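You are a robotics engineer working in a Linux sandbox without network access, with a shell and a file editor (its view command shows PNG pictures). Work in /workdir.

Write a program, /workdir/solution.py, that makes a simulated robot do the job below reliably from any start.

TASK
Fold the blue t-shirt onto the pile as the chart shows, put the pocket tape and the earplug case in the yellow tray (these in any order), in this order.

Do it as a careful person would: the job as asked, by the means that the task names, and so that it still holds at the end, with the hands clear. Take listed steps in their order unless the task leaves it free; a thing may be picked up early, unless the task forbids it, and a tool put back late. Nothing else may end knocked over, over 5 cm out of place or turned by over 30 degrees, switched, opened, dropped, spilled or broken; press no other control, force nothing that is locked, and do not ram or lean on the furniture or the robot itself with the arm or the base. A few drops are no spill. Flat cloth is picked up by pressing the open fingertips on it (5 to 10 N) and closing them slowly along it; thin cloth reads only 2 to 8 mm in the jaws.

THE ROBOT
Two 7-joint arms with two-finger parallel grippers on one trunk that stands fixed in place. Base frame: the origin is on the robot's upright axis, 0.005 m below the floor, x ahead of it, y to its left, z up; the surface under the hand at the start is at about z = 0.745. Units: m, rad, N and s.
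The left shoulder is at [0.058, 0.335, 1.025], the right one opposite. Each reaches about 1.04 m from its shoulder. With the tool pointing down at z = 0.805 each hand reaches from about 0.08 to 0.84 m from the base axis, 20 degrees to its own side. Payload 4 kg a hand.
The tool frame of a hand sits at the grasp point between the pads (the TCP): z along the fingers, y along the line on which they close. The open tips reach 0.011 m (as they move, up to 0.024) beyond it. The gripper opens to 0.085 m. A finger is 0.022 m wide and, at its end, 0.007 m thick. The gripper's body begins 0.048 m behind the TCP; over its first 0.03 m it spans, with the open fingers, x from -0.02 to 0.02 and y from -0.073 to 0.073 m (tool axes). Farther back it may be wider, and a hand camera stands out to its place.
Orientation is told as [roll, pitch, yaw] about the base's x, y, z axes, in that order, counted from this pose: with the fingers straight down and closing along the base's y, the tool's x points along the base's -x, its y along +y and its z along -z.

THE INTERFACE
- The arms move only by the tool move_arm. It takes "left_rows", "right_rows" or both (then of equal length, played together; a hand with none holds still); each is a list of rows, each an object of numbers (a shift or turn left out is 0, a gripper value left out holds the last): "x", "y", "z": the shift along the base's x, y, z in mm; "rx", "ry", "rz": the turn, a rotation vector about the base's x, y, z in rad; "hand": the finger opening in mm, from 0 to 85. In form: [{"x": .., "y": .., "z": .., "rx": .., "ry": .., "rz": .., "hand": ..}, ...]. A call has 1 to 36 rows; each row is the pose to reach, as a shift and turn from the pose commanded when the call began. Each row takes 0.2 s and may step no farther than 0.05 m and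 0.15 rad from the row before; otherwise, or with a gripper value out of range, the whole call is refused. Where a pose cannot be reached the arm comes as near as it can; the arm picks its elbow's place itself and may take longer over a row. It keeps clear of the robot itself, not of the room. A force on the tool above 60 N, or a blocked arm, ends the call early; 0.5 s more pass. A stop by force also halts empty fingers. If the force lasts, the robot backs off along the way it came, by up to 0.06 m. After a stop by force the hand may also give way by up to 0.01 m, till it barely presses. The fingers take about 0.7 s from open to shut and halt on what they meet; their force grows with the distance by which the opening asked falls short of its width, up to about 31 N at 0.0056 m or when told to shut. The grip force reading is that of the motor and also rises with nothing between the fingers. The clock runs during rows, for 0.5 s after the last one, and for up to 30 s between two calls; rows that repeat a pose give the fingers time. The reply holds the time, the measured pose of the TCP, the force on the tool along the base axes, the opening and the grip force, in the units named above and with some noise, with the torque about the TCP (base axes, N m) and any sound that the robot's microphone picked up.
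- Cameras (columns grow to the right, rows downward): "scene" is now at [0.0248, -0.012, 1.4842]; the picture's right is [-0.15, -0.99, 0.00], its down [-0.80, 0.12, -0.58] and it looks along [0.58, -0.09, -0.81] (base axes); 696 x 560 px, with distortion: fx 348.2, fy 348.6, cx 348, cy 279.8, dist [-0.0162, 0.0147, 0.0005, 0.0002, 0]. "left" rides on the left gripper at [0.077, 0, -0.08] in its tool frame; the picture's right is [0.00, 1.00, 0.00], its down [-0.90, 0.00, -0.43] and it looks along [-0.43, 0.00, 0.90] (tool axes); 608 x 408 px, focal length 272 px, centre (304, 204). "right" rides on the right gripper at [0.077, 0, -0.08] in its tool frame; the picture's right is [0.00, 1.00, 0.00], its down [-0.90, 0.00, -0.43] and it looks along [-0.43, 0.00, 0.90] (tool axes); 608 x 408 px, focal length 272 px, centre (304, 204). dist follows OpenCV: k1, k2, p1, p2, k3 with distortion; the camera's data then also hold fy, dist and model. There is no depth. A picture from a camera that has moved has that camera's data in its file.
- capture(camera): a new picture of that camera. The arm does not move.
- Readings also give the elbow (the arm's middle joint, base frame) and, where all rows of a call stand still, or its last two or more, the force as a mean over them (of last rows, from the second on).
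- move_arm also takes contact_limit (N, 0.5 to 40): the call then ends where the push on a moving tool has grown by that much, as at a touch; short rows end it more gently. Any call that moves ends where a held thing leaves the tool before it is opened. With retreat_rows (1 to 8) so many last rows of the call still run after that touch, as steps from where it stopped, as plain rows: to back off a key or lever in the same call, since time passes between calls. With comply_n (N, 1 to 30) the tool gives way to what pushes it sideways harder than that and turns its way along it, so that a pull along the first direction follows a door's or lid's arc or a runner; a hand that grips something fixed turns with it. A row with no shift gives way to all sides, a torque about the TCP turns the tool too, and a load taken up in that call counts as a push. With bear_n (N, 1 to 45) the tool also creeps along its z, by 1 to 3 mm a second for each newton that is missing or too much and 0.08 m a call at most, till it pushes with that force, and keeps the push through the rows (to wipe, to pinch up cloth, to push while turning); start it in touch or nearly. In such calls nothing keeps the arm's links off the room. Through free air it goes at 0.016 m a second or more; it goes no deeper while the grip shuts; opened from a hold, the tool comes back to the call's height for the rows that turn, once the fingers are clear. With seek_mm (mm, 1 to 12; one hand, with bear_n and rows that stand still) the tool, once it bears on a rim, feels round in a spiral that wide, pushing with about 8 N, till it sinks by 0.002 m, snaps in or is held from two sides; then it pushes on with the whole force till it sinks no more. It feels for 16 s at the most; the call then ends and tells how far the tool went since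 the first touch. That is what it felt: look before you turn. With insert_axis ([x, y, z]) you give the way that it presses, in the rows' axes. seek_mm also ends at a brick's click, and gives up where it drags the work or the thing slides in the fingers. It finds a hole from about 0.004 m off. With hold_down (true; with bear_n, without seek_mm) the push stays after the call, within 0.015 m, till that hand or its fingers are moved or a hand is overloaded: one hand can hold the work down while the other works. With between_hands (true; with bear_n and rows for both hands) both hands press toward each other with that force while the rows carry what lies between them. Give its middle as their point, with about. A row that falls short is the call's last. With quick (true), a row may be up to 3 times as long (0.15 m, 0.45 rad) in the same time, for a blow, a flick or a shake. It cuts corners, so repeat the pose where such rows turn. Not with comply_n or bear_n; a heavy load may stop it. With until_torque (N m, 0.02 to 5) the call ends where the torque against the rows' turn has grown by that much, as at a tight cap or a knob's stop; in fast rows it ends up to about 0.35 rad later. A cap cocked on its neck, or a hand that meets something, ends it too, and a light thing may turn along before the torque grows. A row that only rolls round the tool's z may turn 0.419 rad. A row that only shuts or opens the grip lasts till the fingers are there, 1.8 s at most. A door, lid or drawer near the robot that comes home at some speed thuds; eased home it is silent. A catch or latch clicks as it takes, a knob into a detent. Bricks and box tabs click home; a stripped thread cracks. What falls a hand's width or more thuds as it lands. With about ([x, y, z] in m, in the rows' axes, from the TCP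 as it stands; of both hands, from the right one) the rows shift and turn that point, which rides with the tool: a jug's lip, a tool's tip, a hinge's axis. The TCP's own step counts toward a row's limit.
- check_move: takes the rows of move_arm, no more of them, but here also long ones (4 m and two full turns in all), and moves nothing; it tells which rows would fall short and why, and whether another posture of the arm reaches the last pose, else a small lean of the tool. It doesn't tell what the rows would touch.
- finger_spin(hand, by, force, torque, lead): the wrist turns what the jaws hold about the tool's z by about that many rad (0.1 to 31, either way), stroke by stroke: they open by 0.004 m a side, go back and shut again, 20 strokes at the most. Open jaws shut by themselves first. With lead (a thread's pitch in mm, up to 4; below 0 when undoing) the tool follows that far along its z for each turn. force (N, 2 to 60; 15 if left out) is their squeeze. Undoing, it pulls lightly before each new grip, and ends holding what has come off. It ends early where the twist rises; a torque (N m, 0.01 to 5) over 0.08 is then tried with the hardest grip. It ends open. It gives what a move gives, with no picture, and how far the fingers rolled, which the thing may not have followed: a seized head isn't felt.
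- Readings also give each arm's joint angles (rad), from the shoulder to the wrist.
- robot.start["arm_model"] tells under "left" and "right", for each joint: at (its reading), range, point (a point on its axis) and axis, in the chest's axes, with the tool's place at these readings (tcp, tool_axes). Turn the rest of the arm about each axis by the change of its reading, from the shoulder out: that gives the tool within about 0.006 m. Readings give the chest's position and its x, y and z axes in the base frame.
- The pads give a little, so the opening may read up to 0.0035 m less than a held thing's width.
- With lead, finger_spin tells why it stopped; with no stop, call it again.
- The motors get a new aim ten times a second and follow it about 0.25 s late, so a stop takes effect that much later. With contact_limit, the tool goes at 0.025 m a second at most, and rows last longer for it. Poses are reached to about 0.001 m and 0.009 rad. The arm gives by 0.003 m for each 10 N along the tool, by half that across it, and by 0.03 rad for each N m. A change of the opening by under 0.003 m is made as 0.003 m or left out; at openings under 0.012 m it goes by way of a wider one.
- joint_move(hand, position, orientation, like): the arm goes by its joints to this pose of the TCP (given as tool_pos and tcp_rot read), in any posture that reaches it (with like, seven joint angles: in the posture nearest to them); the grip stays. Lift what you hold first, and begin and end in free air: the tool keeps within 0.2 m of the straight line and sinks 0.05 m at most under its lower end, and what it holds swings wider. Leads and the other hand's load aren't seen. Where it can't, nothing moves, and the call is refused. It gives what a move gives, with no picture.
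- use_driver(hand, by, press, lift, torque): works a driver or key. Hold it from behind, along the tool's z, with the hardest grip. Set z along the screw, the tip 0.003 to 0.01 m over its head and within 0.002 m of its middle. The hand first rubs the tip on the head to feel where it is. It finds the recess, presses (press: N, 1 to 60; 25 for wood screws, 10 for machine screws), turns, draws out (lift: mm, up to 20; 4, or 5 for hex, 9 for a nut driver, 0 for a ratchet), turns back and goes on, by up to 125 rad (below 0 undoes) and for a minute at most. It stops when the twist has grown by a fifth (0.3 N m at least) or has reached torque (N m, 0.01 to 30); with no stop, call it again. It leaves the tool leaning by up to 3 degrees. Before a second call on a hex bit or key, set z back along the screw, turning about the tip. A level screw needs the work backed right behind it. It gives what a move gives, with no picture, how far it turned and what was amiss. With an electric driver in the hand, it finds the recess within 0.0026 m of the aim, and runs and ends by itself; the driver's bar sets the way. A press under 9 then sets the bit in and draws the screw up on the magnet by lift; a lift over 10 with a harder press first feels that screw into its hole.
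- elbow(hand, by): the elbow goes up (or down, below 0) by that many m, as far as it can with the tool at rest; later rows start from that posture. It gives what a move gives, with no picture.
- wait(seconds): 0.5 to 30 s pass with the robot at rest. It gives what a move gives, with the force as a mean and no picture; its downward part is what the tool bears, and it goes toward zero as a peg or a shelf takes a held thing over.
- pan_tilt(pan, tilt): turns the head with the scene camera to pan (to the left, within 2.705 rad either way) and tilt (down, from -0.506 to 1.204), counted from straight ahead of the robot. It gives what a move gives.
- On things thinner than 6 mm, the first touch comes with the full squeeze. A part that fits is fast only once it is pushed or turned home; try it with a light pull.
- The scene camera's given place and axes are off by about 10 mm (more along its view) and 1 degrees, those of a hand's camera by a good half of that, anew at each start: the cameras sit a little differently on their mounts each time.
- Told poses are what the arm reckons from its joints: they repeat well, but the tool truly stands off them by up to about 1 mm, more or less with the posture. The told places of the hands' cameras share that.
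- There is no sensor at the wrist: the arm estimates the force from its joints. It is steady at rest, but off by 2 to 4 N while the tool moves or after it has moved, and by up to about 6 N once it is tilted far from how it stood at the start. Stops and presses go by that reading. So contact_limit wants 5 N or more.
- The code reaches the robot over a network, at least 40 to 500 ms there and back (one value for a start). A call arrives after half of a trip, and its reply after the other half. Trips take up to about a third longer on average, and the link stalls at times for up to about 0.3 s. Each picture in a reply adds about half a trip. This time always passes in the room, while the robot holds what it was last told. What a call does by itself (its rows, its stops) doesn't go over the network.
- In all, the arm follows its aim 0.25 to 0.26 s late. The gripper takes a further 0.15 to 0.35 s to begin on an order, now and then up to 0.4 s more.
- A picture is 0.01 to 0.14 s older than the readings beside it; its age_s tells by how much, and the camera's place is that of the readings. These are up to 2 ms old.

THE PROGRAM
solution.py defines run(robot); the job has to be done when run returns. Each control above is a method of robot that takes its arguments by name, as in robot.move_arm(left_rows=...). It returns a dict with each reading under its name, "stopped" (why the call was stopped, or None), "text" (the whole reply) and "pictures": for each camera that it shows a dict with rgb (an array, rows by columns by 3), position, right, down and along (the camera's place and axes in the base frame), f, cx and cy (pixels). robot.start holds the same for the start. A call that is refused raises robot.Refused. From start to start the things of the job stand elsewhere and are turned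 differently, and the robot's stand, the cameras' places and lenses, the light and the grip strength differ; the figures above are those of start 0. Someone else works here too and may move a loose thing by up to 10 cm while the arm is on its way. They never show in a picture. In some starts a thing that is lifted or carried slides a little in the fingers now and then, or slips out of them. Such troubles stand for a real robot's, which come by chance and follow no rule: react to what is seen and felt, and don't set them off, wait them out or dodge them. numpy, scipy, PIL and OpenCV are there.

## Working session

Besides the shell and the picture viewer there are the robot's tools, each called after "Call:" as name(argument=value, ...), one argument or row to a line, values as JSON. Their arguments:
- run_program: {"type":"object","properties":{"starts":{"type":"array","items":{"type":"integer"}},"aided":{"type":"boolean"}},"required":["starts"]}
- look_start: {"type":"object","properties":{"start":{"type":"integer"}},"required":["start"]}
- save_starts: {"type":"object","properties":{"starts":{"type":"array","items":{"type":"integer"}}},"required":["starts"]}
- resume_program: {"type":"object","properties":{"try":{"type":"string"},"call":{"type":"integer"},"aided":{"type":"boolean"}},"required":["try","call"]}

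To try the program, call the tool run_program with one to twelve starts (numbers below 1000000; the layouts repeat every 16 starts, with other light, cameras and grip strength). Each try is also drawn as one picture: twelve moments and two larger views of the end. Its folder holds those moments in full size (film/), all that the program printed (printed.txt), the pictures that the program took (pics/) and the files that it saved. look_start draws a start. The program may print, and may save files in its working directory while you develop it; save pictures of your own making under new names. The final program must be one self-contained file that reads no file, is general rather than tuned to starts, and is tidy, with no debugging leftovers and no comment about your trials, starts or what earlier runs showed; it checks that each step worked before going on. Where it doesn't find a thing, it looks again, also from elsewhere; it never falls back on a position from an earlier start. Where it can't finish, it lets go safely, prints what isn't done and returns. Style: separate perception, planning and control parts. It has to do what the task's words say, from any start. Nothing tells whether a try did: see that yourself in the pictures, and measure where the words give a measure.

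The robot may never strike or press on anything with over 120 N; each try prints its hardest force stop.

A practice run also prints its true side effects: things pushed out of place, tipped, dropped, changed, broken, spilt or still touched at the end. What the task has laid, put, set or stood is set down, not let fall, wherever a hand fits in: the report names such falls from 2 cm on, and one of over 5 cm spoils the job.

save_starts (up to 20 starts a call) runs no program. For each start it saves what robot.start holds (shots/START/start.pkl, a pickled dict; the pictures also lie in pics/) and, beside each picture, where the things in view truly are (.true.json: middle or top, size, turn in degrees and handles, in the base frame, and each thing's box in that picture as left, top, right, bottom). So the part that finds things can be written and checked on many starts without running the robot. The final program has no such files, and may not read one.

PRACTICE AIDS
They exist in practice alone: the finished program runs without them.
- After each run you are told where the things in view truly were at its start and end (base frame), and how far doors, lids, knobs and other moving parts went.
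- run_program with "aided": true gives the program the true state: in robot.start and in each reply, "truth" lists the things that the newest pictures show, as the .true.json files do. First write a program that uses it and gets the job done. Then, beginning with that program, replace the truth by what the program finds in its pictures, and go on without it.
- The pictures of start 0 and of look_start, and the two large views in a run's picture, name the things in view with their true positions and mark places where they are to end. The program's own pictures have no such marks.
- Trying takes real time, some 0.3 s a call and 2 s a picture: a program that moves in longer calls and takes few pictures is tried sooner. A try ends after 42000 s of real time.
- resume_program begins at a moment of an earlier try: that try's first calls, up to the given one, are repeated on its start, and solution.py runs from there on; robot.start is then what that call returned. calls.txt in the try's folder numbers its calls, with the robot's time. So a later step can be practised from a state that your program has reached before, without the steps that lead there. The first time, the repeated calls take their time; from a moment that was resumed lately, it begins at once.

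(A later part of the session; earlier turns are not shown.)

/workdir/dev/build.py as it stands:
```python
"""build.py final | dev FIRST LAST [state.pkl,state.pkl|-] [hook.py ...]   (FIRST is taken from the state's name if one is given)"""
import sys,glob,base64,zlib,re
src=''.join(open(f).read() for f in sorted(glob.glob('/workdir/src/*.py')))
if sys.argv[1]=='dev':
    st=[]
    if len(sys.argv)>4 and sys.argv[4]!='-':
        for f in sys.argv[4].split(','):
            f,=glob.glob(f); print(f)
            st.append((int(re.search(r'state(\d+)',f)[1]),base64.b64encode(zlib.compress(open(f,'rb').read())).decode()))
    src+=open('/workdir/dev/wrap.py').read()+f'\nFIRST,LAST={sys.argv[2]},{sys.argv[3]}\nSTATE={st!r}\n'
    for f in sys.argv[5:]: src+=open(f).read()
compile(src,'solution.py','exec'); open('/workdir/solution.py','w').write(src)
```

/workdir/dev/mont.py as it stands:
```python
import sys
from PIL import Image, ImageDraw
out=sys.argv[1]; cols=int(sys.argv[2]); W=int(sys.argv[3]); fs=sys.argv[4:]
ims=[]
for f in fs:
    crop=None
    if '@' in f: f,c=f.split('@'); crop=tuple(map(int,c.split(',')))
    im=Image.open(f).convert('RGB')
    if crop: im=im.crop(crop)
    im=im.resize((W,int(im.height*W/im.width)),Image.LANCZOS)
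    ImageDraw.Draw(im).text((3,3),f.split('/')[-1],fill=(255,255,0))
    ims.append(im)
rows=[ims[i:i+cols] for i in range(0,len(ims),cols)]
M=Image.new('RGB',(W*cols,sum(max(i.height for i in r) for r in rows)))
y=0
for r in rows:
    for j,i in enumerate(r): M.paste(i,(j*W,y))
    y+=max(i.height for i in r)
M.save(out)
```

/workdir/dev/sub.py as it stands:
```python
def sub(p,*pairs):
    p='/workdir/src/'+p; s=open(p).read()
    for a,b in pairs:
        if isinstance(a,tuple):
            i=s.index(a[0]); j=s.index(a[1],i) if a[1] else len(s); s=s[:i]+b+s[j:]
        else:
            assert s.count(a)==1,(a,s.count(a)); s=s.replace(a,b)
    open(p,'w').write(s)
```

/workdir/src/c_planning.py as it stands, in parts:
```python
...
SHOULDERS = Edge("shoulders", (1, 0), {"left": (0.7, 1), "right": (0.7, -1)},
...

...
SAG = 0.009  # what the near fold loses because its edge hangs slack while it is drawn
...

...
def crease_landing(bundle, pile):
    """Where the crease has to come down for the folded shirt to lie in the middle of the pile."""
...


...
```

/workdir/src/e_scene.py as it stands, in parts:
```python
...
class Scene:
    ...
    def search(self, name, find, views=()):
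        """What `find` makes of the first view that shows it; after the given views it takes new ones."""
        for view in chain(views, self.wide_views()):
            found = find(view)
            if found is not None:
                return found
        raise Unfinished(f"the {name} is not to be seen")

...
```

View /tmp/a.png

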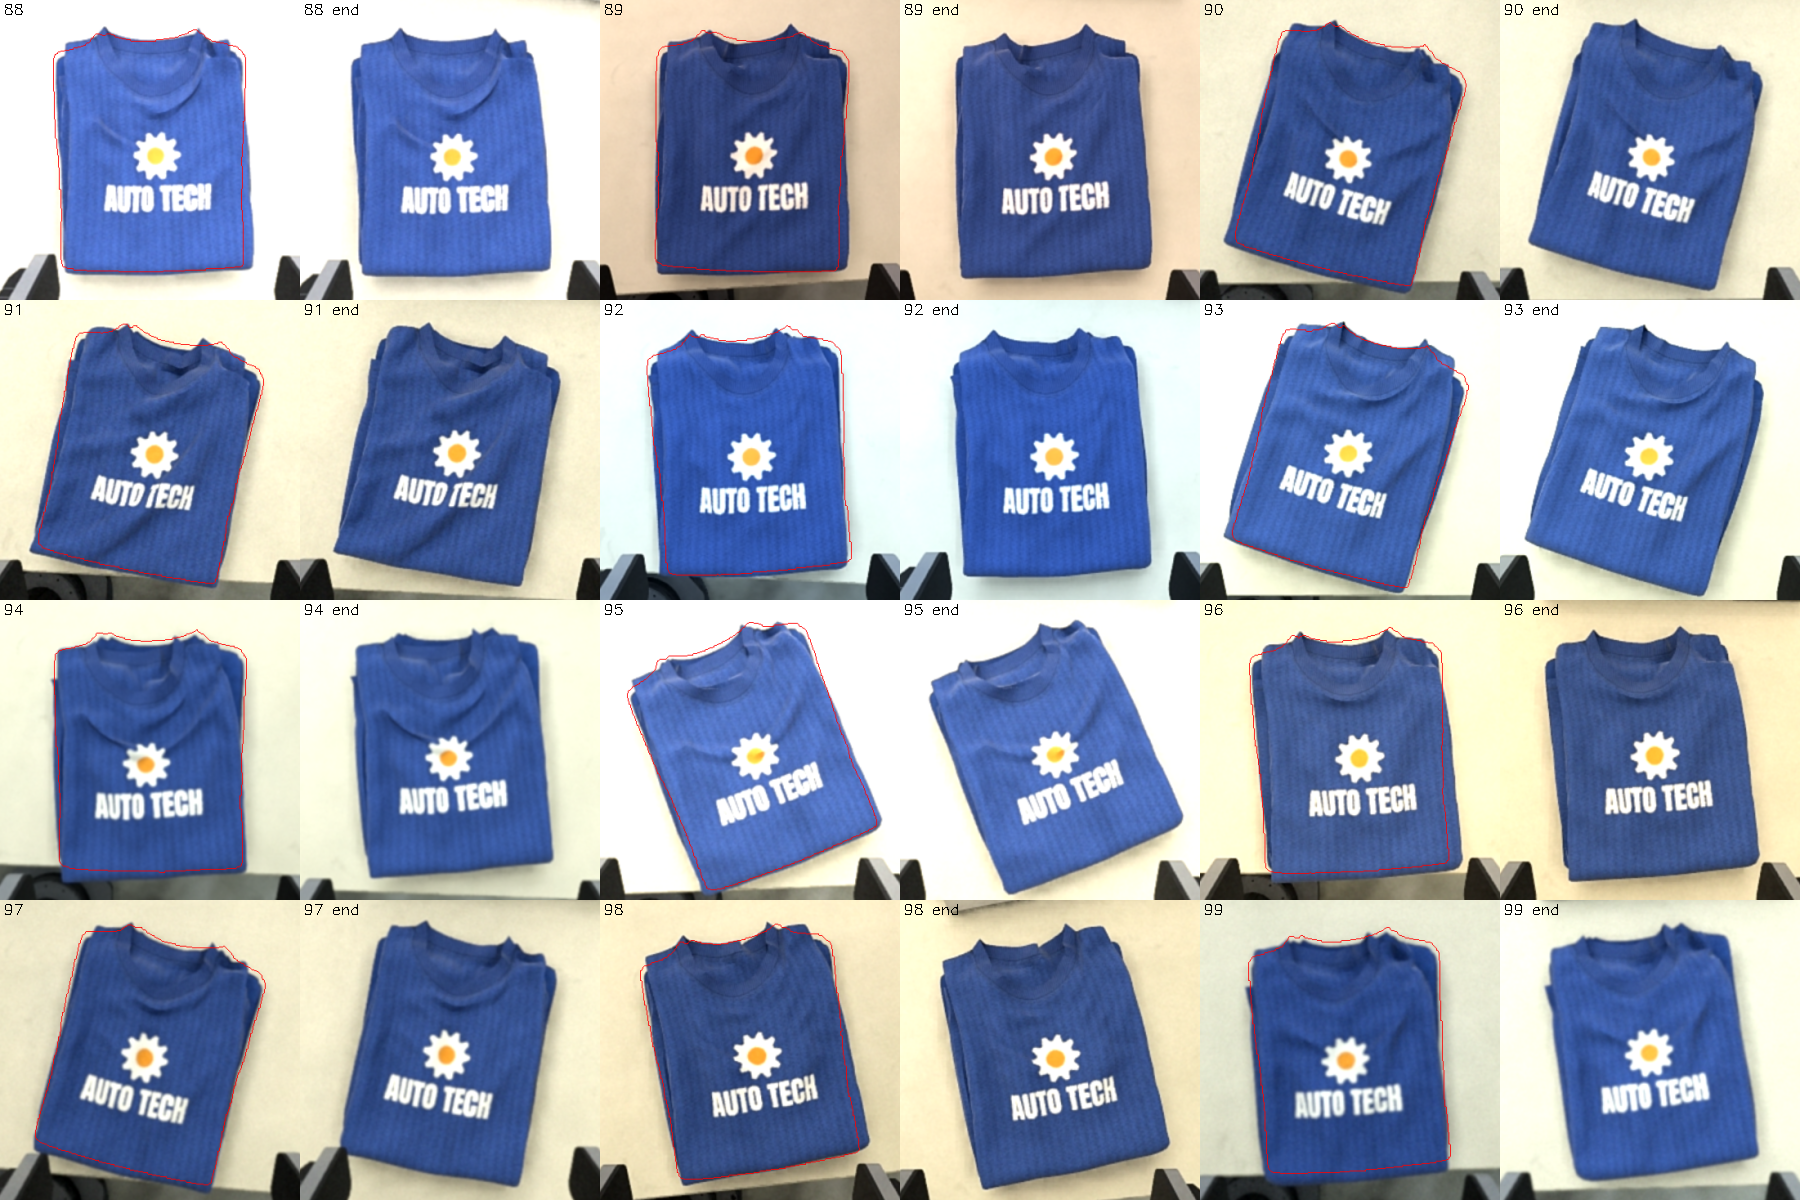

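```bash
cd /workdir && cat > dev/w4.py <<'E'
import glob,re
for f in sorted(glob.glob('/workdir/runs/*/log.txt')):
    L=open(f).read()
    if '=== STEP 6' not in L: continue
    L=L.split('=== STEP 6')[1].split('=== STEP 7')[0]
    calls=re.split(r'\n(?=\d+ )',L); w={}; out=[]; closing=False
    for c in calls:
        m=re.search(r"'left_rows': (\d+).*bear_n",c.split('\n')[0])
        for h,x,g in re.findall(r'^\s+([lr]) .* w (\S+) g (\S+)',c,re.M): w[h]=(round(float(x)*1e3,1),round(float(g)))
        if m and int(m[1])>8: closing=True; first=dict(w)
        if closing and 'capture' in c.split('\n')[0]: out.append((first['l'],first['r'],'->',w['l'],w['r'])); closing=False
    if out and (len(out)>1 or min(out[0][3][0],out[0][4][0])<7.7): print(f.split('/')[-2],out)
E
python3 dev/w4.py; python3 dev/mont.py /tmp/a.png 2 608 $(ls runs/055_start75/v*_s6_left.jpg | head -1) $(ls runs/055_start75/v*_s6_right.jpg | head -1) $(ls runs/055_start75/v*_f6scoop_*.jpg | head -2)
```

```text
018_start2 [((6.9, 10), (8.4, 42), '->', (85.2, 0), (8.4, 42)), ((7.5, 26), (8.4, 42), '->', (85.2, 0), (84.9, 0))]
018_start3 [((6.4, 8), (6.8, 23), '->', (84.8, 0), (6.4, 22)), ((8.4, 26), (6.4, 22), '->', (85.2, 0), (85.2, 0))]
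018_start7 [((6.8, 6), (7.6, 24), '->', (85.2, 0), (7.2, 23)), ((8.0, 32), (7.2, 23), '->', (84.8, 0), (85.2, 0))]
019_start7 [((8.0, 25), (7.6, 32), '->', (6.8, 22), (7.6, 31))]
022_start48 [((7.3, 26), (9.2, 38), '->', (5.3, 39), (8.5, 35))]
022_start49 [((8.3, 43), (8.3, 44), '->', (7.5, 39), (7.5, 42))]
022_start52 [((6.5, 17), (10.8, 19), '->', (6.1, 15), (10.1, 17))]
022_start57 [((8.4, 38), (8.8, 38), '->', (7.6, 35), (8.4, 39))]
022_start59 [((8.1, 25), (8.7, 28), '->', (7.2, 22), (8.4, 29))]
023_start53 [((8.0, 41), (8.4, 38), '->', (7.6, 40), (8.0, 36))]
023_start54 [((6.0, 18), (9.1, 25), '->', (6.0, 19), (8.9, 25)), ((1.9, 24), (8.9, 25), '->', (1.7, 24), (8.9, 25)), ((2.9, 25), (8.9, 25), '->', (2.9, 25), (8.9, 25)), ((10.1, 23), (9.6, 23), '->', (8.9, 20), (8.9, 22))]
024_start59 [((9.6, 28), (8.1, 12), '->', (8.7, 25), (5.7, 29))]
025_start60 [((9.0, 28), (10.1, 26), '->', (7.4, 25), (9.4, 24))]
026_start49 [((8.3, 20), (6.5, 23), '->', (8.1, 17), (5.2, 44))]
026_start50 [((8.4, 23), (7.3, 22), '->', (8.1, 22), (6.7, 20))]
026_start51 [((9.9, 21), (6.9, 18), '->', (9.2, 19), (6.3, 16))]
026_start52 [((10.4, 20), (6.5, 16), '->', (9.4, 18), (6.1, 16))]
026_start53 [((7.6, 16), (6.8, 33), '->', (6.0, 42), (6.4, 30)), ((7.6, 32), (8.8, 42), '->', (7.2, 30), (8.4, 41))]
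026_start54 [((10.1, 24), (8.4, 6), '->', (8.4, 19), (5.5, 17))]
026_start56 [((8.4, 32), (9.2, 30), '->', (7.3, 29), (8.4, 28))]
026_start60 [((7.0, 24), (9.4, 26), '->', (6.2, 22), (9.0, 24)), ((8.6, 25), (9.0, 24), '->', (8.2, 24), (9.0, 24))]
026_start62 [((9.0, 21), (9.4, 20), '->', (7.0, 18), (7.4, 17))]
026_start63 [((7.6, 18), (8.8, 35), '->', (7.1, 16), (7.6, 32))]
027_start48 [((8.8, 39), (8.5, 39), '->', (8.0, 36), (7.5, 36))]
027_start51 [((10.9, 20), (8.3, 20), '->', (9.2, 19), (7.6, 19))]
027_start53 [((8.8, 38), (8.0, 34), '->', (8.0, 35), (7.2, 31))]
027_start59 [((9.3, 29), (8.1, 27), '->', (8.4, 29), (7.2, 24))]
027_start60 [((8.6, 12), (10.5, 25), '->', (6.6, 20), (9.4, 22)), ((10.9, 26), (9.4, 22), '->', (10.5, 24), (9.4, 22))]
027_start61 [((10.8, 22), (8.8, 23), '->', (9.2, 18), (7.5, 20))]
028_start48 [((8.8, 39), (8.5, 37), '->', (8.0, 38), (8.0, 36)), ((10.5, 36), (8.0, 36), '->', (10.0, 34), (8.0, 36))]
028_start49 [((8.3, 40), (8.8, 44), '->', (8.1, 37), (8.3, 42)), ((9.1, 43), (8.3, 42), '->', (8.3, 43), (8.3, 42))]
028_start51 [((10.9, 20), (11.6, 18), '->', (9.6, 19), (10.9, 15)), ((11.2, 21), (9.9, 21), '->', (9.9, 19), (9.6, 19))]
028_start52 [((10.1, 20), (10.8, 21), '->', (9.7, 18), (9.7, 20)), ((10.4, 19), (10.1, 20), '->', (9.7, 18), (9.7, 19))]
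028_start54 [((11.5, 24), (10.3, 24), '->', (10.1, 20), (9.6, 22)), ((9.1, 19), (8.4, 22), '->', (7.9, 17), (7.9, 22))]
028_start55 [((9.6, 31), (10.9, 31), '->', (8.8, 29), (10.4, 30)), ((9.6, 31), (9.1, 30), '->', (9.1, 29), (8.8, 29))]
028_start56 [((9.2, 30), (11.7, 31), '->', (8.8, 29), (10.8, 30)), ((8.4, 17), (10.8, 30), '->', (7.7, 15), (10.8, 30))]
028_start60 [((10.1, 26), (10.9, 28), '->', (9.4, 23), (9.7, 26)), ((9.7, 27), (9.7, 26), '->', (9.0, 27), (9.7, 26))]
029_start48 [((6.7, 33), (9.5, 39), '->', (6.5, 32), (9.2, 39)), ((7.3, 34), (8.8, 35), '->', (6.7, 33), (8.5, 33)), ((7.5, 35), (8.5, 38), '->', (7.3, 33), (8.0, 38))]
029_start49 [((8.3, 40), (8.8, 43), '->', (8.1, 37), (8.3, 42)), ((8.8, 44), (9.9, 37), '->', (8.3, 44), (9.6, 36))]
029_start51 [((11.9, 21), (10.6, 19), '->', (11.2, 19), (9.2, 17)), ((11.2, 21), (11.6, 19), '->', (10.9, 20), (10.6, 15))]
029_start52 [((11.9, 20), (11.2, 20), '->', (10.4, 16), (9.7, 17)), ((12.2, 20), (11.9, 20), '->', (11.2, 18), (11.2, 18))]
029_start54 [((7.2, 22), (11.3, 24), '->', (6.7, 21), (10.8, 24)), ((7.9, 24), (10.8, 23), '->', (7.2, 23), (10.1, 22))]
029_start55 [((8.3, 31), (9.1, 31), '->', (8.1, 30), (8.8, 31)), ((9.9, 27), (10.4, 26), '->', (9.1, 25), (9.9, 25))]
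029_start56 [((7.7, 30), (9.2, 32), '->', (7.3, 29), (8.8, 31)), ((31.9, 0), (11.2, 20), '->', (7.3, 30), (9.2, 30))]
029_start57 [((8.4, 39), (8.4, 39), '->', (8.0, 37), (8.4, 38)), ((9.2, 39), (10.0, 38), '->', (8.4, 37), (9.6, 37))]
029_start59 [((8.4, 24), (8.7, 26), '->', (8.1, 23), (8.4, 25)), ((8.4, 28), (11.1, 28), '->', (7.5, 27), (10.8, 28))]
029_start60 [((9.7, 27), (10.1, 28), '->', (9.0, 24), (9.4, 26)), ((9.0, 26), (9.7, 27), '->', (8.6, 26), (9.0, 26))]
029_start62 [((10.9, 19), (14.4, 19), '->', (9.7, 16), (13.3, 16)), ((12.1, 19), (6.6, 17), '->', (10.9, 16), (6.6, 16)), ((11.3, 21), (10.5, 19), '->', (10.1, 19), (9.7, 18))]
029_start63 [((8.0, 34), (9.2, 35), '->', (7.1, 31), (8.8, 35)), ((8.0, 35), (11.1, 34), '->', (7.6, 34), (10.1, 31))]
043_start84 [((10.8, 25), (8.7, 12), '->', (10.5, 24), (7.5, 25))]
043_start85 [((9.6, 28), (7.9, 13), '->', (9.2, 26), (6.5, 29)), ((10.3, 29), (8.4, 28), '->', (9.6, 27), (7.9, 27))]
051_start69 [((10.0, 30), (7.6, 17), '->', (9.6, 29), (7.6, 16))]
051_start74 [((8.4, 41), (8.1, 23), '->', (7.5, 40), (7.2, 21))]
051_start75 [((9.9, 22), (7.7, 24), '->', (9.0, 20), (7.0, 23))]
055_start75 [((8.0, 25), (8.3, 16), '->', (6.7, 21), (7.0, 26)), ((9.9, 25), (9.3, 24), '->', (9.0, 22), (9.0, 24))]
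055_start83 [((8.0, 33), (8.4, 36), '->', (7.2, 31), (8.0, 34))]
```

View /tmp/a.png

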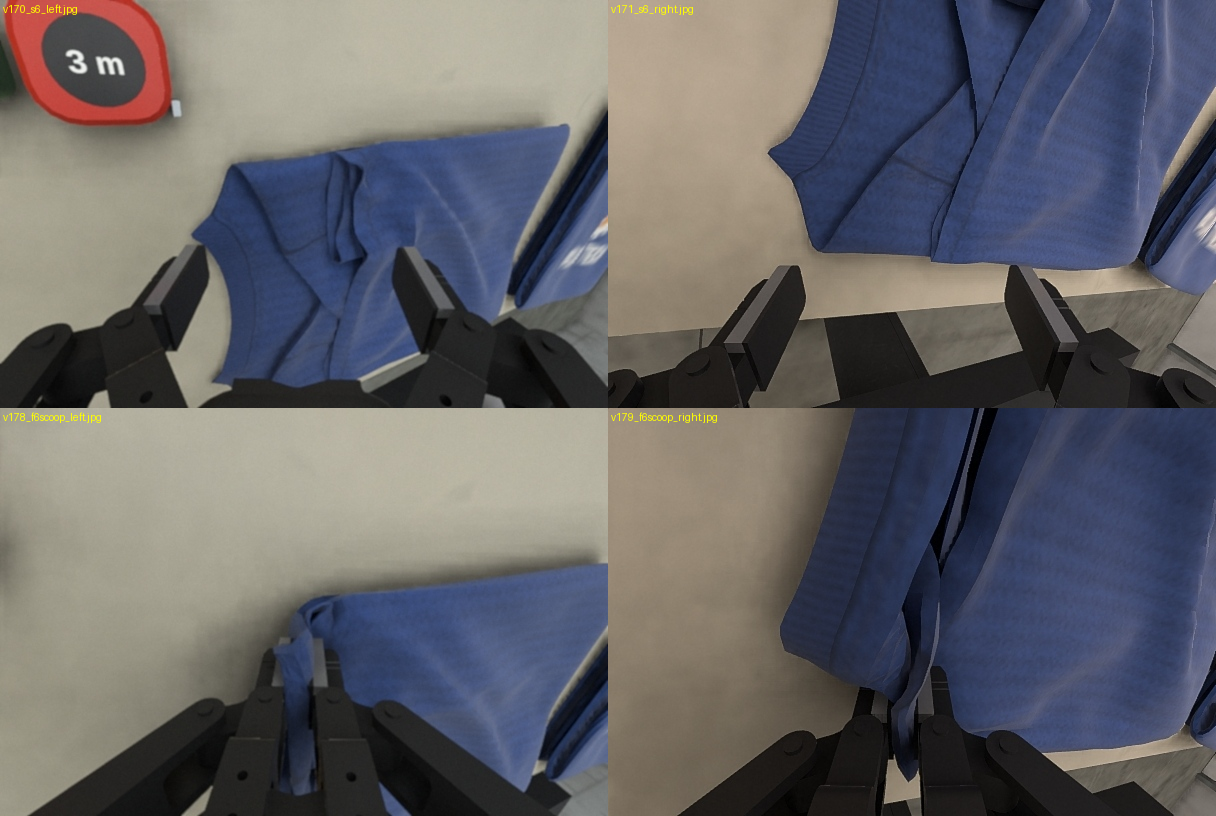

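```bash
cd /workdir && cat > /tmp/e.py <<'E'
exec(open('/workdir/dev/sub.py').read())
sub('c_planning.py',("depths=(0.114,)","depths=(0.115,)"),("HEM_SETBACK = 0.078","HEM_SETBACK = 0.075"))
E
python3 /tmp/e.py; python3 dev/build.py final; python3 - <<'E'
import ast,re
s=open('/workdir/solution.py').read(); t=ast.parse(s)
names=[n.name for n in ast.walk(t) if isinstance(n,(ast.FunctionDef,ast.ClassDef))]+[x.id for n in t.body if isinstance(n,ast.Assign) for tt in n.targets for x in ast.walk(tt) if isinstance(x,ast.Name)]
print('unused',[n for n in names if len(re.findall(r'\b'+n+r'\b',s))<2]); print(max(map(len,s.split('\n'))),len(s.split('\n')))
print([l for l in s.split('\n') if re.search(r'open\(|truth|print\(|pickle|#',l) and '====' not in l])
E
```

```text
unused []
121 1536
['# Perception: from pictures to outlines and places in the base frame', 'def find_print(view, garment, height):', '# Planning: grips, paths and free places, from geometry alone', 'LEAST_GRIP = {1: 0.0007, 2: 0.0017, 4: 0.0067}  # width of the shut jaws, by the plies in them', 'STROKE_HEIGHT = {1: 0.004, 2: 0.009, 4: 0.036}  # by the plies on the table: a lower stroke drags them', 'RELEASE_OPENING = {1: 0.016, 2: 0.02, 4: 0.04}  # by the plies in the jaws: in a narrower gap they jam', 'SAG = 0.009  # what the near fold loses because its edge hangs slack while it is drawn', 'HEM_SETBACK = 0.075  # behind the shoulders: the hem creeps forward when the shirt is turned over', '# Control: moving the hands, touching and looking', '# Looking about: where to hold the cameras, and what is known of the table', '        self.pile_print = find_print(views[0], self.pile, self.pile_top + 1.5 * plies * PLY)', '# The job: each step looks, plans, acts and checks', '        print(f"Not done: {aim}: {trouble}.")']
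```

View /workdir/runs/056_start94/film.png

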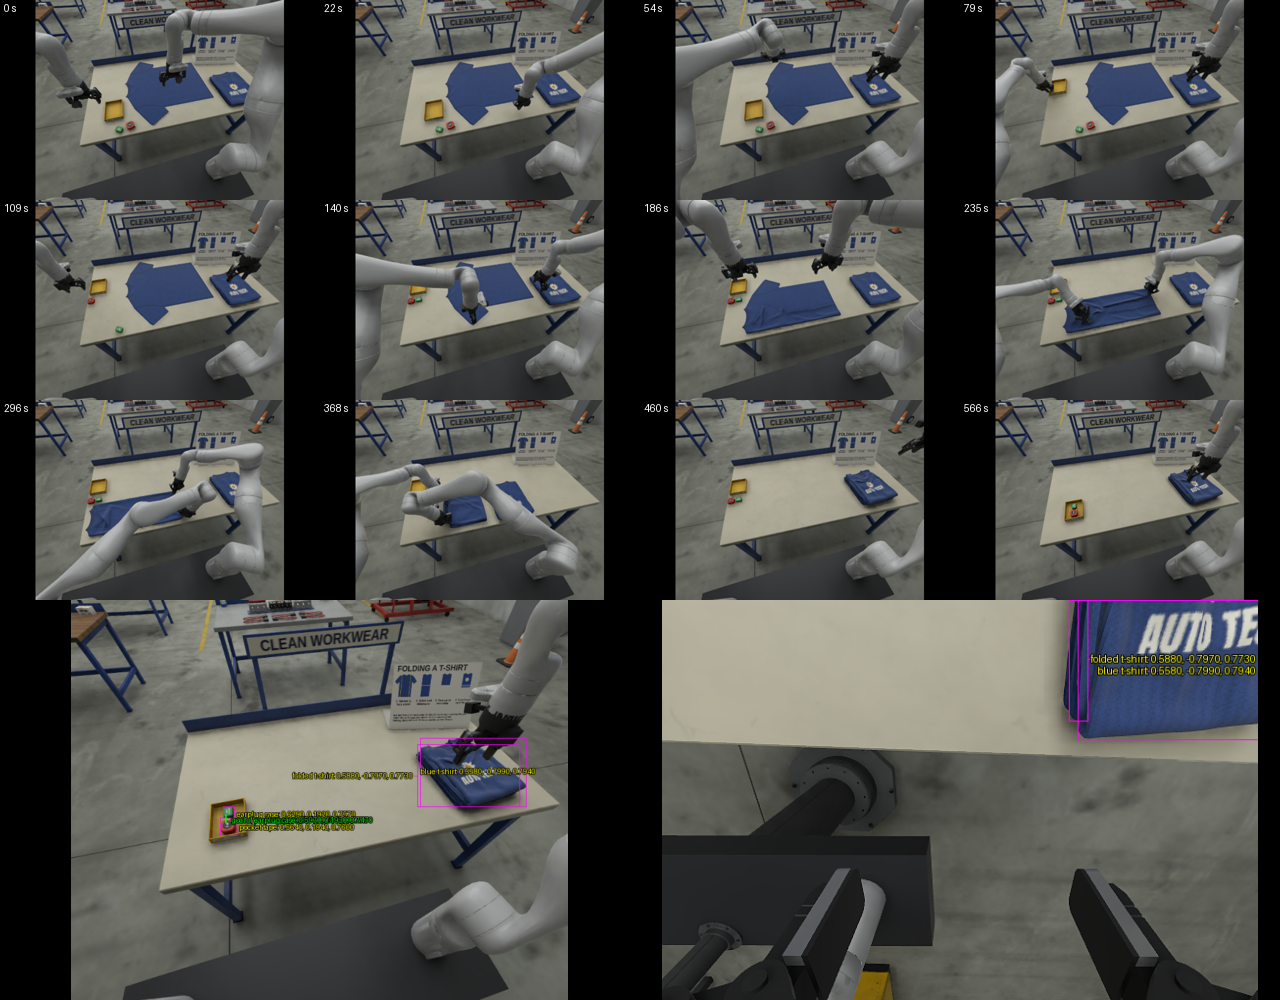

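```bash
cd /workdir && cat > /tmp/e.py <<'E'
exec(open('/workdir/dev/sub.py').read())
sub('c_planning.py',("+ 0.003, -0.0045)","+ 0.008, -0.005)"))
E
python3 /tmp/e.py; python3 dev/build.py final; cp solution.py old/solution_057.py; cp -r src old/src_v11; diff old/solution_056.py solution.py
```

```text
549c549
<                  plies=4, depths=(0.114,), lean_cost=12)
---
>                  plies=4, depths=(0.115,), lean_cost=12)
569c569
< HEM_SETBACK = 0.078  # behind the shoulders: the hem creeps forward when the shirt is turned over
---
> HEM_SETBACK = 0.075  # behind the shoulders: the hem creeps forward when the shirt is turned over
716c716
<     return pile.bottom_middle() + pile.point((pile.length - bundle.length) / 2 + 0.003, -0.0045)
---
>     return pile.bottom_middle() + pile.point((pile.length - bundle.length) / 2 + 0.008, -0.005)
```

Call:
run_program(
  starts=[100,101,102,103,104,105,106,107,108,109,110,111],
)

```text
start 100: the program ran to its end; ended at 539 s after 246 calls; force stops 0; side effects: none; picture: runs/057_start100/film.png
truly, at the start (base frame, m): blue t-shirt middle [0.759, -0.153, 0.747], its own corners (two of the hem, then the upper outer ends) [[1.018, -0.513, 0.747], [0.521, -0.527, 0.747], [0.392, 0.019, 0.747], [1.116, 0.04, 0.747]], the middle of its top edge [0.75, 0.16, 0.747], 100% lying open; pocket tape middle [0.455, 0.119, 0.758], turned -89.0 degrees; yellow tray top [0.552, 0.266, 0.749], turned -88.0 degrees; earplug case middle [0.497, 0.417, 0.755], turned -22.0 degrees; yellow tray middle [0.552, 0.266, 0.76], turned -88.0 degrees
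truly, at the end (base frame, m): blue t-shirt middle [0.554, -0.699, 0.796], its own corners (two of the hem, then the upper outer ends) [[0.685, -0.615, 0.796], [0.665, -0.754, 0.794], [0.577, -0.632, 0.807], [0.602, -0.784, 0.795]], the middle of its top edge [0.732, -0.692, 0.795], 27% lying open; pocket tape middle [0.52, 0.267, 0.762], turned 2.0 degrees; yellow tray top [0.552, 0.266, 0.749], turned -89.0 degrees; earplug case middle [0.587, 0.267, 0.759], turned 0.0 degrees; folded t-shirt middle [0.587, -0.701, 0.775], turned -89.0 degrees; folded t-shirt middle [0.604, -0.706, 0.754], turned -91.0 degrees; yellow tray middle [0.552, 0.266, 0.76], turned -89.0 degrees

start 101: the program ran to its end; ended at 584 s after 303 calls; force stops 0; side effects: none; picture: runs/057_start101/film.png
truly, at the start (base frame, m): blue t-shirt middle [0.683, -0.281, 0.749], its own corners (two of the hem, then the upper outer ends) [[0.932, -0.647, 0.749], [0.435, -0.649, 0.749], [0.32, -0.1, 0.748], [1.044, -0.097, 0.748]], the middle of its top edge [0.682, 0.032, 0.749], 100% lying open; pocket tape middle [0.359, 0.125, 0.76], turned -89.0 degrees; yellow tray top [0.486, 0.143, 0.751], turned -90.0 degrees; earplug case middle [0.395, 0.287, 0.757], turned -93.0 degrees; yellow tray middle [0.486, 0.143, 0.762], turned -90.0 degrees
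truly, at the end (base frame, m): blue t-shirt middle [0.488, -0.845, 0.798], its own corners (two of the hem, then the upper outer ends) [[0.606, -0.772, 0.796], [0.594, -0.917, 0.802], [0.494, -0.773, 0.8], [0.567, -0.915, 0.803]], the middle of its top edge [0.638, -0.82, 0.802], 27% lying open; pocket tape middle [0.457, 0.144, 0.764], turned 1.0 degrees; yellow tray top [0.486, 0.144, 0.751], turned -89.0 degrees; earplug case middle [0.523, 0.145, 0.761], turned 1.0 degrees; folded t-shirt middle [0.51, -0.836, 0.776], turned -81.0 degrees

start 102: the program ran to its end; ended at 588 s after 257 calls; force stops 0; side effects: none; picture: runs/057_start102/film.png
truly, at the start (base frame, m): blue t-shirt middle [0.732, -0.153, 0.745], its own corners (two of the hem, then the upper outer ends) [[0.989, -0.514, 0.745], [0.492, -0.526, 0.745], [0.366, 0.021, 0.744], [1.09, 0.038, 0.744]], the middle of its top edge [0.725, 0.16, 0.745], 100% lying open; pocket tape middle [0.396, 0.403, 0.756], turned 95.0 degrees; yellow tray top [0.527, 0.267, 0.747], turned -89.0 degrees; earplug case middle [0.382, 0.235, 0.753], turned -47.0 degrees; yellow tray middle [0.527, 0.267, 0.758], turned -89.0 degrees
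truly, at the end (base frame, m): blue t-shirt middle [0.557, -0.739, 0.793], its own corners (two of the hem, then the upper outer ends) [[0.68, -0.654, 0.795], [0.665, -0.819, 0.795], [0.584, -0.662, 0.8], [0.616, -0.816, 0.792]], the middle of its top edge [0.74, -0.717, 0.784], 27% lying open; pocket tape middle [0.493, 0.268, 0.76], turned 3.0 degrees; yellow tray top [0.526, 0.268, 0.747], turned -89.0 degrees; earplug case middle [0.559, 0.269, 0.757], turned 0.0 degrees; folded t-shirt middle [0.575, -0.734, 0.772], turned -86.0 degrees; folded t-shirt middle [0.592, -0.735, 0.752], turned -88.0 degrees; yellow tray middle [0.526, 0.268, 0.758], turned -89.0 degrees

start 103: the program ran to its end; ended at 563 s after 260 calls; force stops 0; side effects: none; picture: runs/057_start103/film.png
truly, at the start (base frame, m): blue t-shirt middle [0.683, -0.25, 0.734], its own corners (two of the hem, then the upper outer ends) [[0.912, -0.63, 0.733], [0.415, -0.604, 0.733], [0.331, -0.049, 0.733], [1.054, -0.087, 0.733]], the middle of its top edge [0.699, 0.063, 0.733], 100% lying open; pocket tape middle [0.365, 0.161, 0.744], turned 124.0 degrees; yellow tray top [0.51, 0.185, 0.735], turned -93.0 degrees; earplug case middle [0.355, 0.285, 0.741], turned 135.0 degrees; yellow tray middle [0.51, 0.185, 0.746], turned -93.0 degrees
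truly, at the end (base frame, m): blue t-shirt middle [0.464, -0.843, 0.783], its own corners (two of the hem, then the upper outer ends) [[0.585, -0.765, 0.785], [0.571, -0.924, 0.782], [0.466, -0.776, 0.789], [0.526, -0.909, 0.785]], the middle of its top edge [0.626, -0.825, 0.78], 27% lying open; pocket tape middle [0.476, 0.185, 0.748], turned 176.0 degrees; yellow tray top [0.51, 0.184, 0.735], turned -93.0 degrees; earplug case middle [0.545, 0.183, 0.745], turned 177.0 degrees; folded t-shirt middle [0.483, -0.829, 0.761], turned -84.0 degrees

start 104: the program ran to its end; ended at 590 s after 255 calls; force stops 0; side effects: none; picture: runs/057_start104/film.png
truly, at the start (base frame, m): blue t-shirt middle [0.668, -0.274, 0.743], its own corners (two of the hem, then the upper outer ends) [[0.882, -0.663, 0.743], [0.387, -0.618, 0.743], [0.324, -0.06, 0.742], [1.045, -0.126, 0.742]], the middle of its top edge [0.696, 0.037, 0.743], 100% lying open; pocket tape middle [0.405, 0.045, 0.754], turned -56.0 degrees; yellow tray top [0.512, 0.166, 0.745], turned -95.0 degrees; earplug case middle [0.422, 0.3, 0.751], turned -6.0 degrees; yellow tray middle [0.512, 0.166, 0.756], turned -95.0 degrees
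truly, at the end (base frame, m): blue t-shirt middle [0.489, -0.819, 0.792], its own corners (two of the hem, then the upper outer ends) [[0.6, -0.703, 0.79], [0.576, -0.905, 0.8], [0.535, -0.746, 0.806], [0.554, -0.896, 0.792]], the middle of its top edge [0.67, -0.819, 0.782], 27% lying open; pocket tape middle [0.484, 0.169, 0.758], turned -6.0 degrees; yellow tray top [0.511, 0.166, 0.745], turned -96.0 degrees; earplug case middle [0.549, 0.162, 0.755], turned 175.0 degrees; folded t-shirt middle [0.512, -0.815, 0.77], turned -88.0 degrees; folded t-shirt middle [0.528, -0.811, 0.75], turned -90.0 degrees

start 105: the program ran to its end; ended at 615 s after 258 calls; force stops 0; side effects: none; picture: runs/057_start105/film.png
truly, at the start (base frame, m): blue t-shirt middle [0.7, -0.165, 0.744], its own corners (two of the hem, then the upper outer ends) [[0.971, -0.517, 0.744], [0.474, -0.547, 0.744], [0.328, -0.005, 0.744], [1.051, 0.039, 0.743]], the middle of its top edge [0.682, 0.147, 0.744], 100% lying open; pocket tape middle [0.357, 0.099, 0.755], turned -52.0 degrees; yellow tray top [0.48, 0.247, 0.746], turned -87.0 degrees; earplug case middle [0.383, 0.372, 0.752], turned -9.0 degrees; yellow tray middle [0.48, 0.247, 0.757], turned -87.0 degrees
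truly, at the end (base frame, m): blue t-shirt middle [0.551, -0.744, 0.792], its own corners (two of the hem, then the upper outer ends) [[0.682, -0.717, 0.788], [0.673, -0.786, 0.794], [0.579, -0.675, 0.798], [0.611, -0.834, 0.791]], the middle of its top edge [0.73, -0.749, 0.783], 27% lying open; pocket tape middle [0.452, 0.243, 0.759], turned 7.0 degrees; yellow tray top [0.481, 0.246, 0.746], turned -86.0 degrees; earplug case middle [0.518, 0.248, 0.756], turned 4.0 degrees; folded t-shirt middle [0.581, -0.743, 0.772], turned -91.0 degrees; folded t-shirt middle [0.598, -0.753, 0.751], turned -93.0 degrees; yellow tray middle [0.481, 0.246, 0.757], turned -86.0 degrees

start 106: the program ran to its end; ended at 538 s after 244 calls; force stops 0; side effects: none; picture: runs/057_start106/film.png
truly, at the start (base frame, m): blue t-shirt middle [0.769, -0.189, 0.744], its own corners (two of the hem, then the upper outer ends) [[1.022, -0.554, 0.744], [0.524, -0.559, 0.744], [0.406, -0.011, 0.743], [1.13, -0.003, 0.743]], the middle of its top edge [0.766, 0.124, 0.743], 100% lying open; pocket tape middle [0.483, 0.115, 0.755], turned -98.0 degrees; yellow tray top [0.57, 0.234, 0.746], turned -89.0 degrees; earplug case middle [0.405, 0.309, 0.752], turned -103.0 degrees; yellow tray middle [0.57, 0.234, 0.757], turned -89.0 degrees
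truly, at the end (base frame, m): blue t-shirt middle [0.598, -0.754, 0.792], its own corners (two of the hem, then the upper outer ends) [[0.736, -0.731, 0.79], [0.653, -0.86, 0.793], [0.621, -0.695, 0.803], [0.65, -0.836, 0.793]], the middle of its top edge [0.765, -0.794, 0.79], 28% lying open; pocket tape middle [0.542, 0.233, 0.759], turned 0.0 degrees; yellow tray top [0.571, 0.234, 0.746], turned -90.0 degrees; earplug case middle [0.609, 0.234, 0.756], turned 180.0 degrees; folded t-shirt middle [0.613, -0.75, 0.771], turned -103.0 degrees; folded t-shirt middle [0.626, -0.755, 0.751], turned -104.0 degrees

start 107: the program ran to its end; ended at 622 s after 278 calls; force stops 0; side effects: none; picture: runs/057_start107/film.png
truly, at the start (base frame, m): blue t-shirt middle [0.726, -0.307, 0.748], its own corners (two of the hem, then the upper outer ends) [[0.956, -0.686, 0.747], [0.459, -0.662, 0.747], [0.373, -0.107, 0.747], [1.097, -0.143, 0.747]], the middle of its top edge [0.742, 0.006, 0.747], 100% lying open; pocket tape middle [0.385, 0.092, 0.759], turned -77.0 degrees; yellow tray top [0.552, 0.127, 0.75], turned -93.0 degrees; earplug case middle [0.43, 0.203, 0.756], turned 146.0 degrees; yellow tray middle [0.552, 0.127, 0.761], turned -93.0 degrees
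truly, at the end (base frame, m): blue t-shirt middle [0.497, -0.845, 0.797], its own corners (two of the hem, then the upper outer ends) [[0.633, -0.812, 0.797], [0.547, -0.94, 0.802], [0.571, -0.783, 0.804], [0.551, -0.94, 0.804]], the middle of its top edge [0.67, -0.887, 0.786], 27% lying open; pocket tape middle [0.522, 0.121, 0.763], turned -92.0 degrees; yellow tray top [0.556, 0.123, 0.75], turned -92.0 degrees; earplug case middle [0.593, 0.121, 0.76], turned -2.0 degrees

start 108: the program ran to its end; ended at 549 s after 270 calls; force stops 0; side effects: none; picture: runs/057_start108/film.png
truly, at the start (base frame, m): blue t-shirt middle [0.762, -0.294, 0.746], its own corners (two of the hem, then the upper outer ends) [[0.992, -0.673, 0.746], [0.495, -0.649, 0.746], [0.41, -0.094, 0.745], [1.133, -0.13, 0.745]], the middle of its top edge [0.778, 0.019, 0.746], 100% lying open; pocket tape middle [0.456, 0.038, 0.757], turned -86.0 degrees; yellow tray top [0.589, 0.14, 0.748], turned -93.0 degrees; earplug case middle [0.491, 0.26, 0.754], turned -162.0 degrees; yellow tray middle [0.589, 0.14, 0.759], turned -93.0 degrees
truly, at the end (base frame, m): blue t-shirt middle [0.549, -0.836, 0.795], its own corners (two of the hem, then the upper outer ends) [[0.679, -0.796, 0.799], [0.644, -0.918, 0.796], [0.577, -0.757, 0.797], [0.617, -0.925, 0.798]], the middle of its top edge [0.721, -0.83, 0.794], 27% lying open; pocket tape middle [0.559, 0.142, 0.761], turned -6.0 degrees; yellow tray top [0.588, 0.14, 0.748], turned -93.0 degrees; earplug case middle [0.623, 0.138, 0.758], turned 177.0 degrees

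start 109: the program ran to its end; ended at 541 s after 261 calls; force stops 0; side effects: none; picture: runs/057_start109/film.png
truly, at the start (base frame, m): blue t-shirt middle [0.714, -0.199, 0.738], its own corners (two of the hem, then the upper outer ends) [[0.962, -0.566, 0.738], [0.465, -0.566, 0.738], [0.352, -0.016, 0.738], [1.076, -0.017, 0.738]], the middle of its top edge [0.714, 0.114, 0.738], 100% lying open; pocket tape middle [0.372, 0.381, 0.749], turned -125.0 degrees; yellow tray top [0.519, 0.226, 0.74], turned -90.0 degrees; earplug case middle [0.449, 0.094, 0.746], turned 162.0 degrees; yellow tray middle [0.519, 0.226, 0.751], turned -90.0 degrees
truly, at the end (base frame, m): blue t-shirt middle [0.539, -0.763, 0.786], its own corners (two of the hem, then the upper outer ends) [[0.683, -0.749, 0.785], [0.596, -0.884, 0.789], [0.585, -0.702, 0.789], [0.571, -0.849, 0.789]], the middle of its top edge [0.709, -0.815, 0.788], 28% lying open; pocket tape middle [0.484, 0.225, 0.753], turned -180.0 degrees; yellow tray top [0.518, 0.226, 0.74], turned -90.0 degrees; earplug case middle [0.553, 0.226, 0.75], turned -180.0 degrees; folded t-shirt middle [0.552, -0.763, 0.766], turned -105.0 degrees; folded t-shirt middle [0.564, -0.767, 0.745], turned -107.0 degrees

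start 110: the program ran to its end; ended at 560 s after 261 calls; force stops 0; side effects: none; picture: runs/057_start110/film.png
truly, at the start (base frame, m): blue t-shirt middle [0.776, -0.238, 0.734], its own corners (two of the hem, then the upper outer ends) [[1.011, -0.614, 0.734], [0.513, -0.596, 0.734], [0.421, -0.042, 0.734], [1.144, -0.069, 0.734]], the middle of its top edge [0.787, 0.075, 0.734], 100% lying open; pocket tape middle [0.438, 0.088, 0.745], turned -77.0 degrees; yellow tray top [0.596, 0.194, 0.736], turned -92.0 degrees; earplug case middle [0.429, 0.166, 0.742], turned -120.0 degrees; yellow tray middle [0.596, 0.194, 0.747], turned -92.0 degrees
truly, at the end (base frame, m): blue t-shirt middle [0.552, -0.795, 0.783], its own corners (two of the hem, then the upper outer ends) [[0.692, -0.736, 0.781], [0.646, -0.895, 0.786], [0.565, -0.729, 0.793], [0.606, -0.866, 0.786]], the middle of its top edge [0.723, -0.796, 0.78], 27% lying open; pocket tape middle [0.566, 0.193, 0.749], turned -3.0 degrees; yellow tray top [0.597, 0.193, 0.736], turned -92.0 degrees; earplug case middle [0.633, 0.191, 0.746], turned 178.0 degrees; folded t-shirt middle [0.569, -0.791, 0.762], turned -88.0 degrees

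start 111: the program ran to its end; ended at 557 s after 277 calls; force stops 0; side effects: none; picture: runs/057_start111/film.png
truly, at the start (base frame, m): blue t-shirt middle [0.719, -0.238, 0.752], its own corners (two of the hem, then the upper outer ends) [[0.982, -0.596, 0.751], [0.485, -0.615, 0.751], [0.351, -0.07, 0.751], [1.074, -0.042, 0.751]], the middle of its top edge [0.707, 0.075, 0.751], 100% lying open; pocket tape middle [0.35, 0.121, 0.763], turned -78.0 degrees; yellow tray top [0.508, 0.179, 0.754], turned -88.0 degrees; earplug case middle [0.445, 0.286, 0.76], turned 16.0 degrees; yellow tray middle [0.508, 0.179, 0.765], turned -88.0 degrees
truly, at the end (base frame, m): blue t-shirt middle [0.603, -0.831, 0.801], its own corners (two of the hem, then the upper outer ends) [[0.702, -0.722, 0.798], [0.694, -0.864, 0.805], [0.605, -0.761, 0.805], [0.671, -0.867, 0.798]], the middle of its top edge [0.756, -0.754, 0.797], 27% lying open; pocket tape middle [0.477, 0.18, 0.767], turned 3.0 degrees; yellow tray top [0.509, 0.179, 0.754], turned -88.0 degrees; earplug case middle [0.543, 0.18, 0.764], turned 2.0 degrees
```

```bash
cd /workdir && python3 dev/bundle.py 057; cp /tmp/a.png /tmp/b.png; python3 dev/final.py 057
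```

```text
00 mid [0.521 0.053] dir 2.8 L 0.383 W 0.272 neck 7 [[-191, -135], [-179, 129], [163, -122], [155, 124]]
01 mid [0.537 0.037] dir -1.5 L 0.366 W 0.284 neck 3 [[-184, -137], [-171, 137], [144, -115], [155, 120]]
02 mid [0.517 0.063] dir 1.9 L 0.382 W 0.279 neck -5 [[-188, -140], [-183, 135], [163, -130], [158, 115]]
03 mid [0.542 0.017] dir -3.0 L 0.381 W 0.274 neck -5 [[-188, -132], [-184, 134], [164, -124], [156, 119]]
04 mid [ 0.551 -0.021] dir -5.0 L 0.385 W 0.273 neck 2 [[-190, -131], [-186, 133], [165, -119], [161, 123]]
05 mid [0.502 0.081] dir 4.0 L 0.374 W 0.276 neck 1 [[-188, -139], [-175, 133], [158, -125], [154, 122]]
06 mid [0.543 0.032] dir 2.1 L 0.382 W 0.278 neck -6 [[-189, -140], [-185, 135], [165, -126], [160, 118]]
07 mid [0.543 0.022] dir -3.9 L 0.377 W 0.273 neck -5 [[-187, -136], [-174, 135], [161, -127], [157, 118]]
08 mid [ 0.549 -0.006] dir -2.2 L 0.369 W 0.271 neck 10 [[-183, -134], [-174, 131], [153, -115], [159, 123]]
09 mid [0.512 0.048] dir 0.2 L 0.384 W 0.284 neck -11 [[-186, -140], [-185, 136], [163, -134], [161, 111]]
10 mid [0.562 0.002] dir -1.5 L 0.379 W 0.278 neck -6 [[-189, -140], [-181, 135], [164, -128], [158, 119]]
11 mid [0.502 0.068] dir 2.4 L 0.388 W 0.281 neck 0 [[-187, -138], [-190, 138], [165, -133], [154, 128]]
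057_start100 pile 0.348 0.268 stack 0.356 0.270 end 0.354 0.269 grow [-7 16 -5  3] print [-5 -7] home 10 mm -1 deg 
057_start101 pile 0.349 0.268 stack 0.350 0.281 end 0.351 0.280 grow [-6  3  2  7] print [11  4] home 16 mm 4 deg 
057_start102 pile 0.354 0.271 stack 0.368 0.276 end 0.366 0.276 grow [ 4  7  4 -2] print [12  5] home 7 mm 5 deg 
057_start103 pile 0.350 0.269 stack 0.361 0.272 end 0.361 0.276 grow [ 0  3  3 -5] print [12 13] home 12 mm 1 deg 
057_start104 pile 0.351 0.269 stack 0.365 0.267 end 0.365 0.269 grow [-1 10 -4 -4] print [8 2] home 4 mm 1 deg 
057_start105 pile 0.349 0.269 stack 0.359 0.274 end 0.360 0.273 grow [-6 14 -3  2] print [1 1] home 6 mm 1 deg 
057_start106 pile 0.352 0.271 stack 0.360 0.280 end 0.362 0.280 grow [ 4 -2  5 -2] print [17  9] home 5 mm 2 deg 
057_start107 pile 0.350 0.270 stack 0.353 0.271 end 0.353 0.269 grow [-2  5 -4  3] print [ 8 -4] home 10 mm -1 deg 
057_start108 pile 0.350 0.270 stack 0.363 0.275 end 0.364 0.276 grow [-4 16 -4 10] print [ 2 -9] home 10 mm -1 deg 
057_start109 pile 0.352 0.271 stack 0.361 0.287 end 0.361 0.287 grow [11 -2  0  7] print [18  4] home 14 mm -0 deg 
057_start110 pile 0.352 0.269 stack 0.359 0.282 end 0.359 0.282 grow [ 2  0 -2  3] print [10  8] home 6 mm 1 deg 
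057_start111 pile 0.351 0.271 stack 0.346 0.282 end 0.346 0.283 grow [-7  5 13 -3] print [ 6 15] home 12 mm 3 deg 
```

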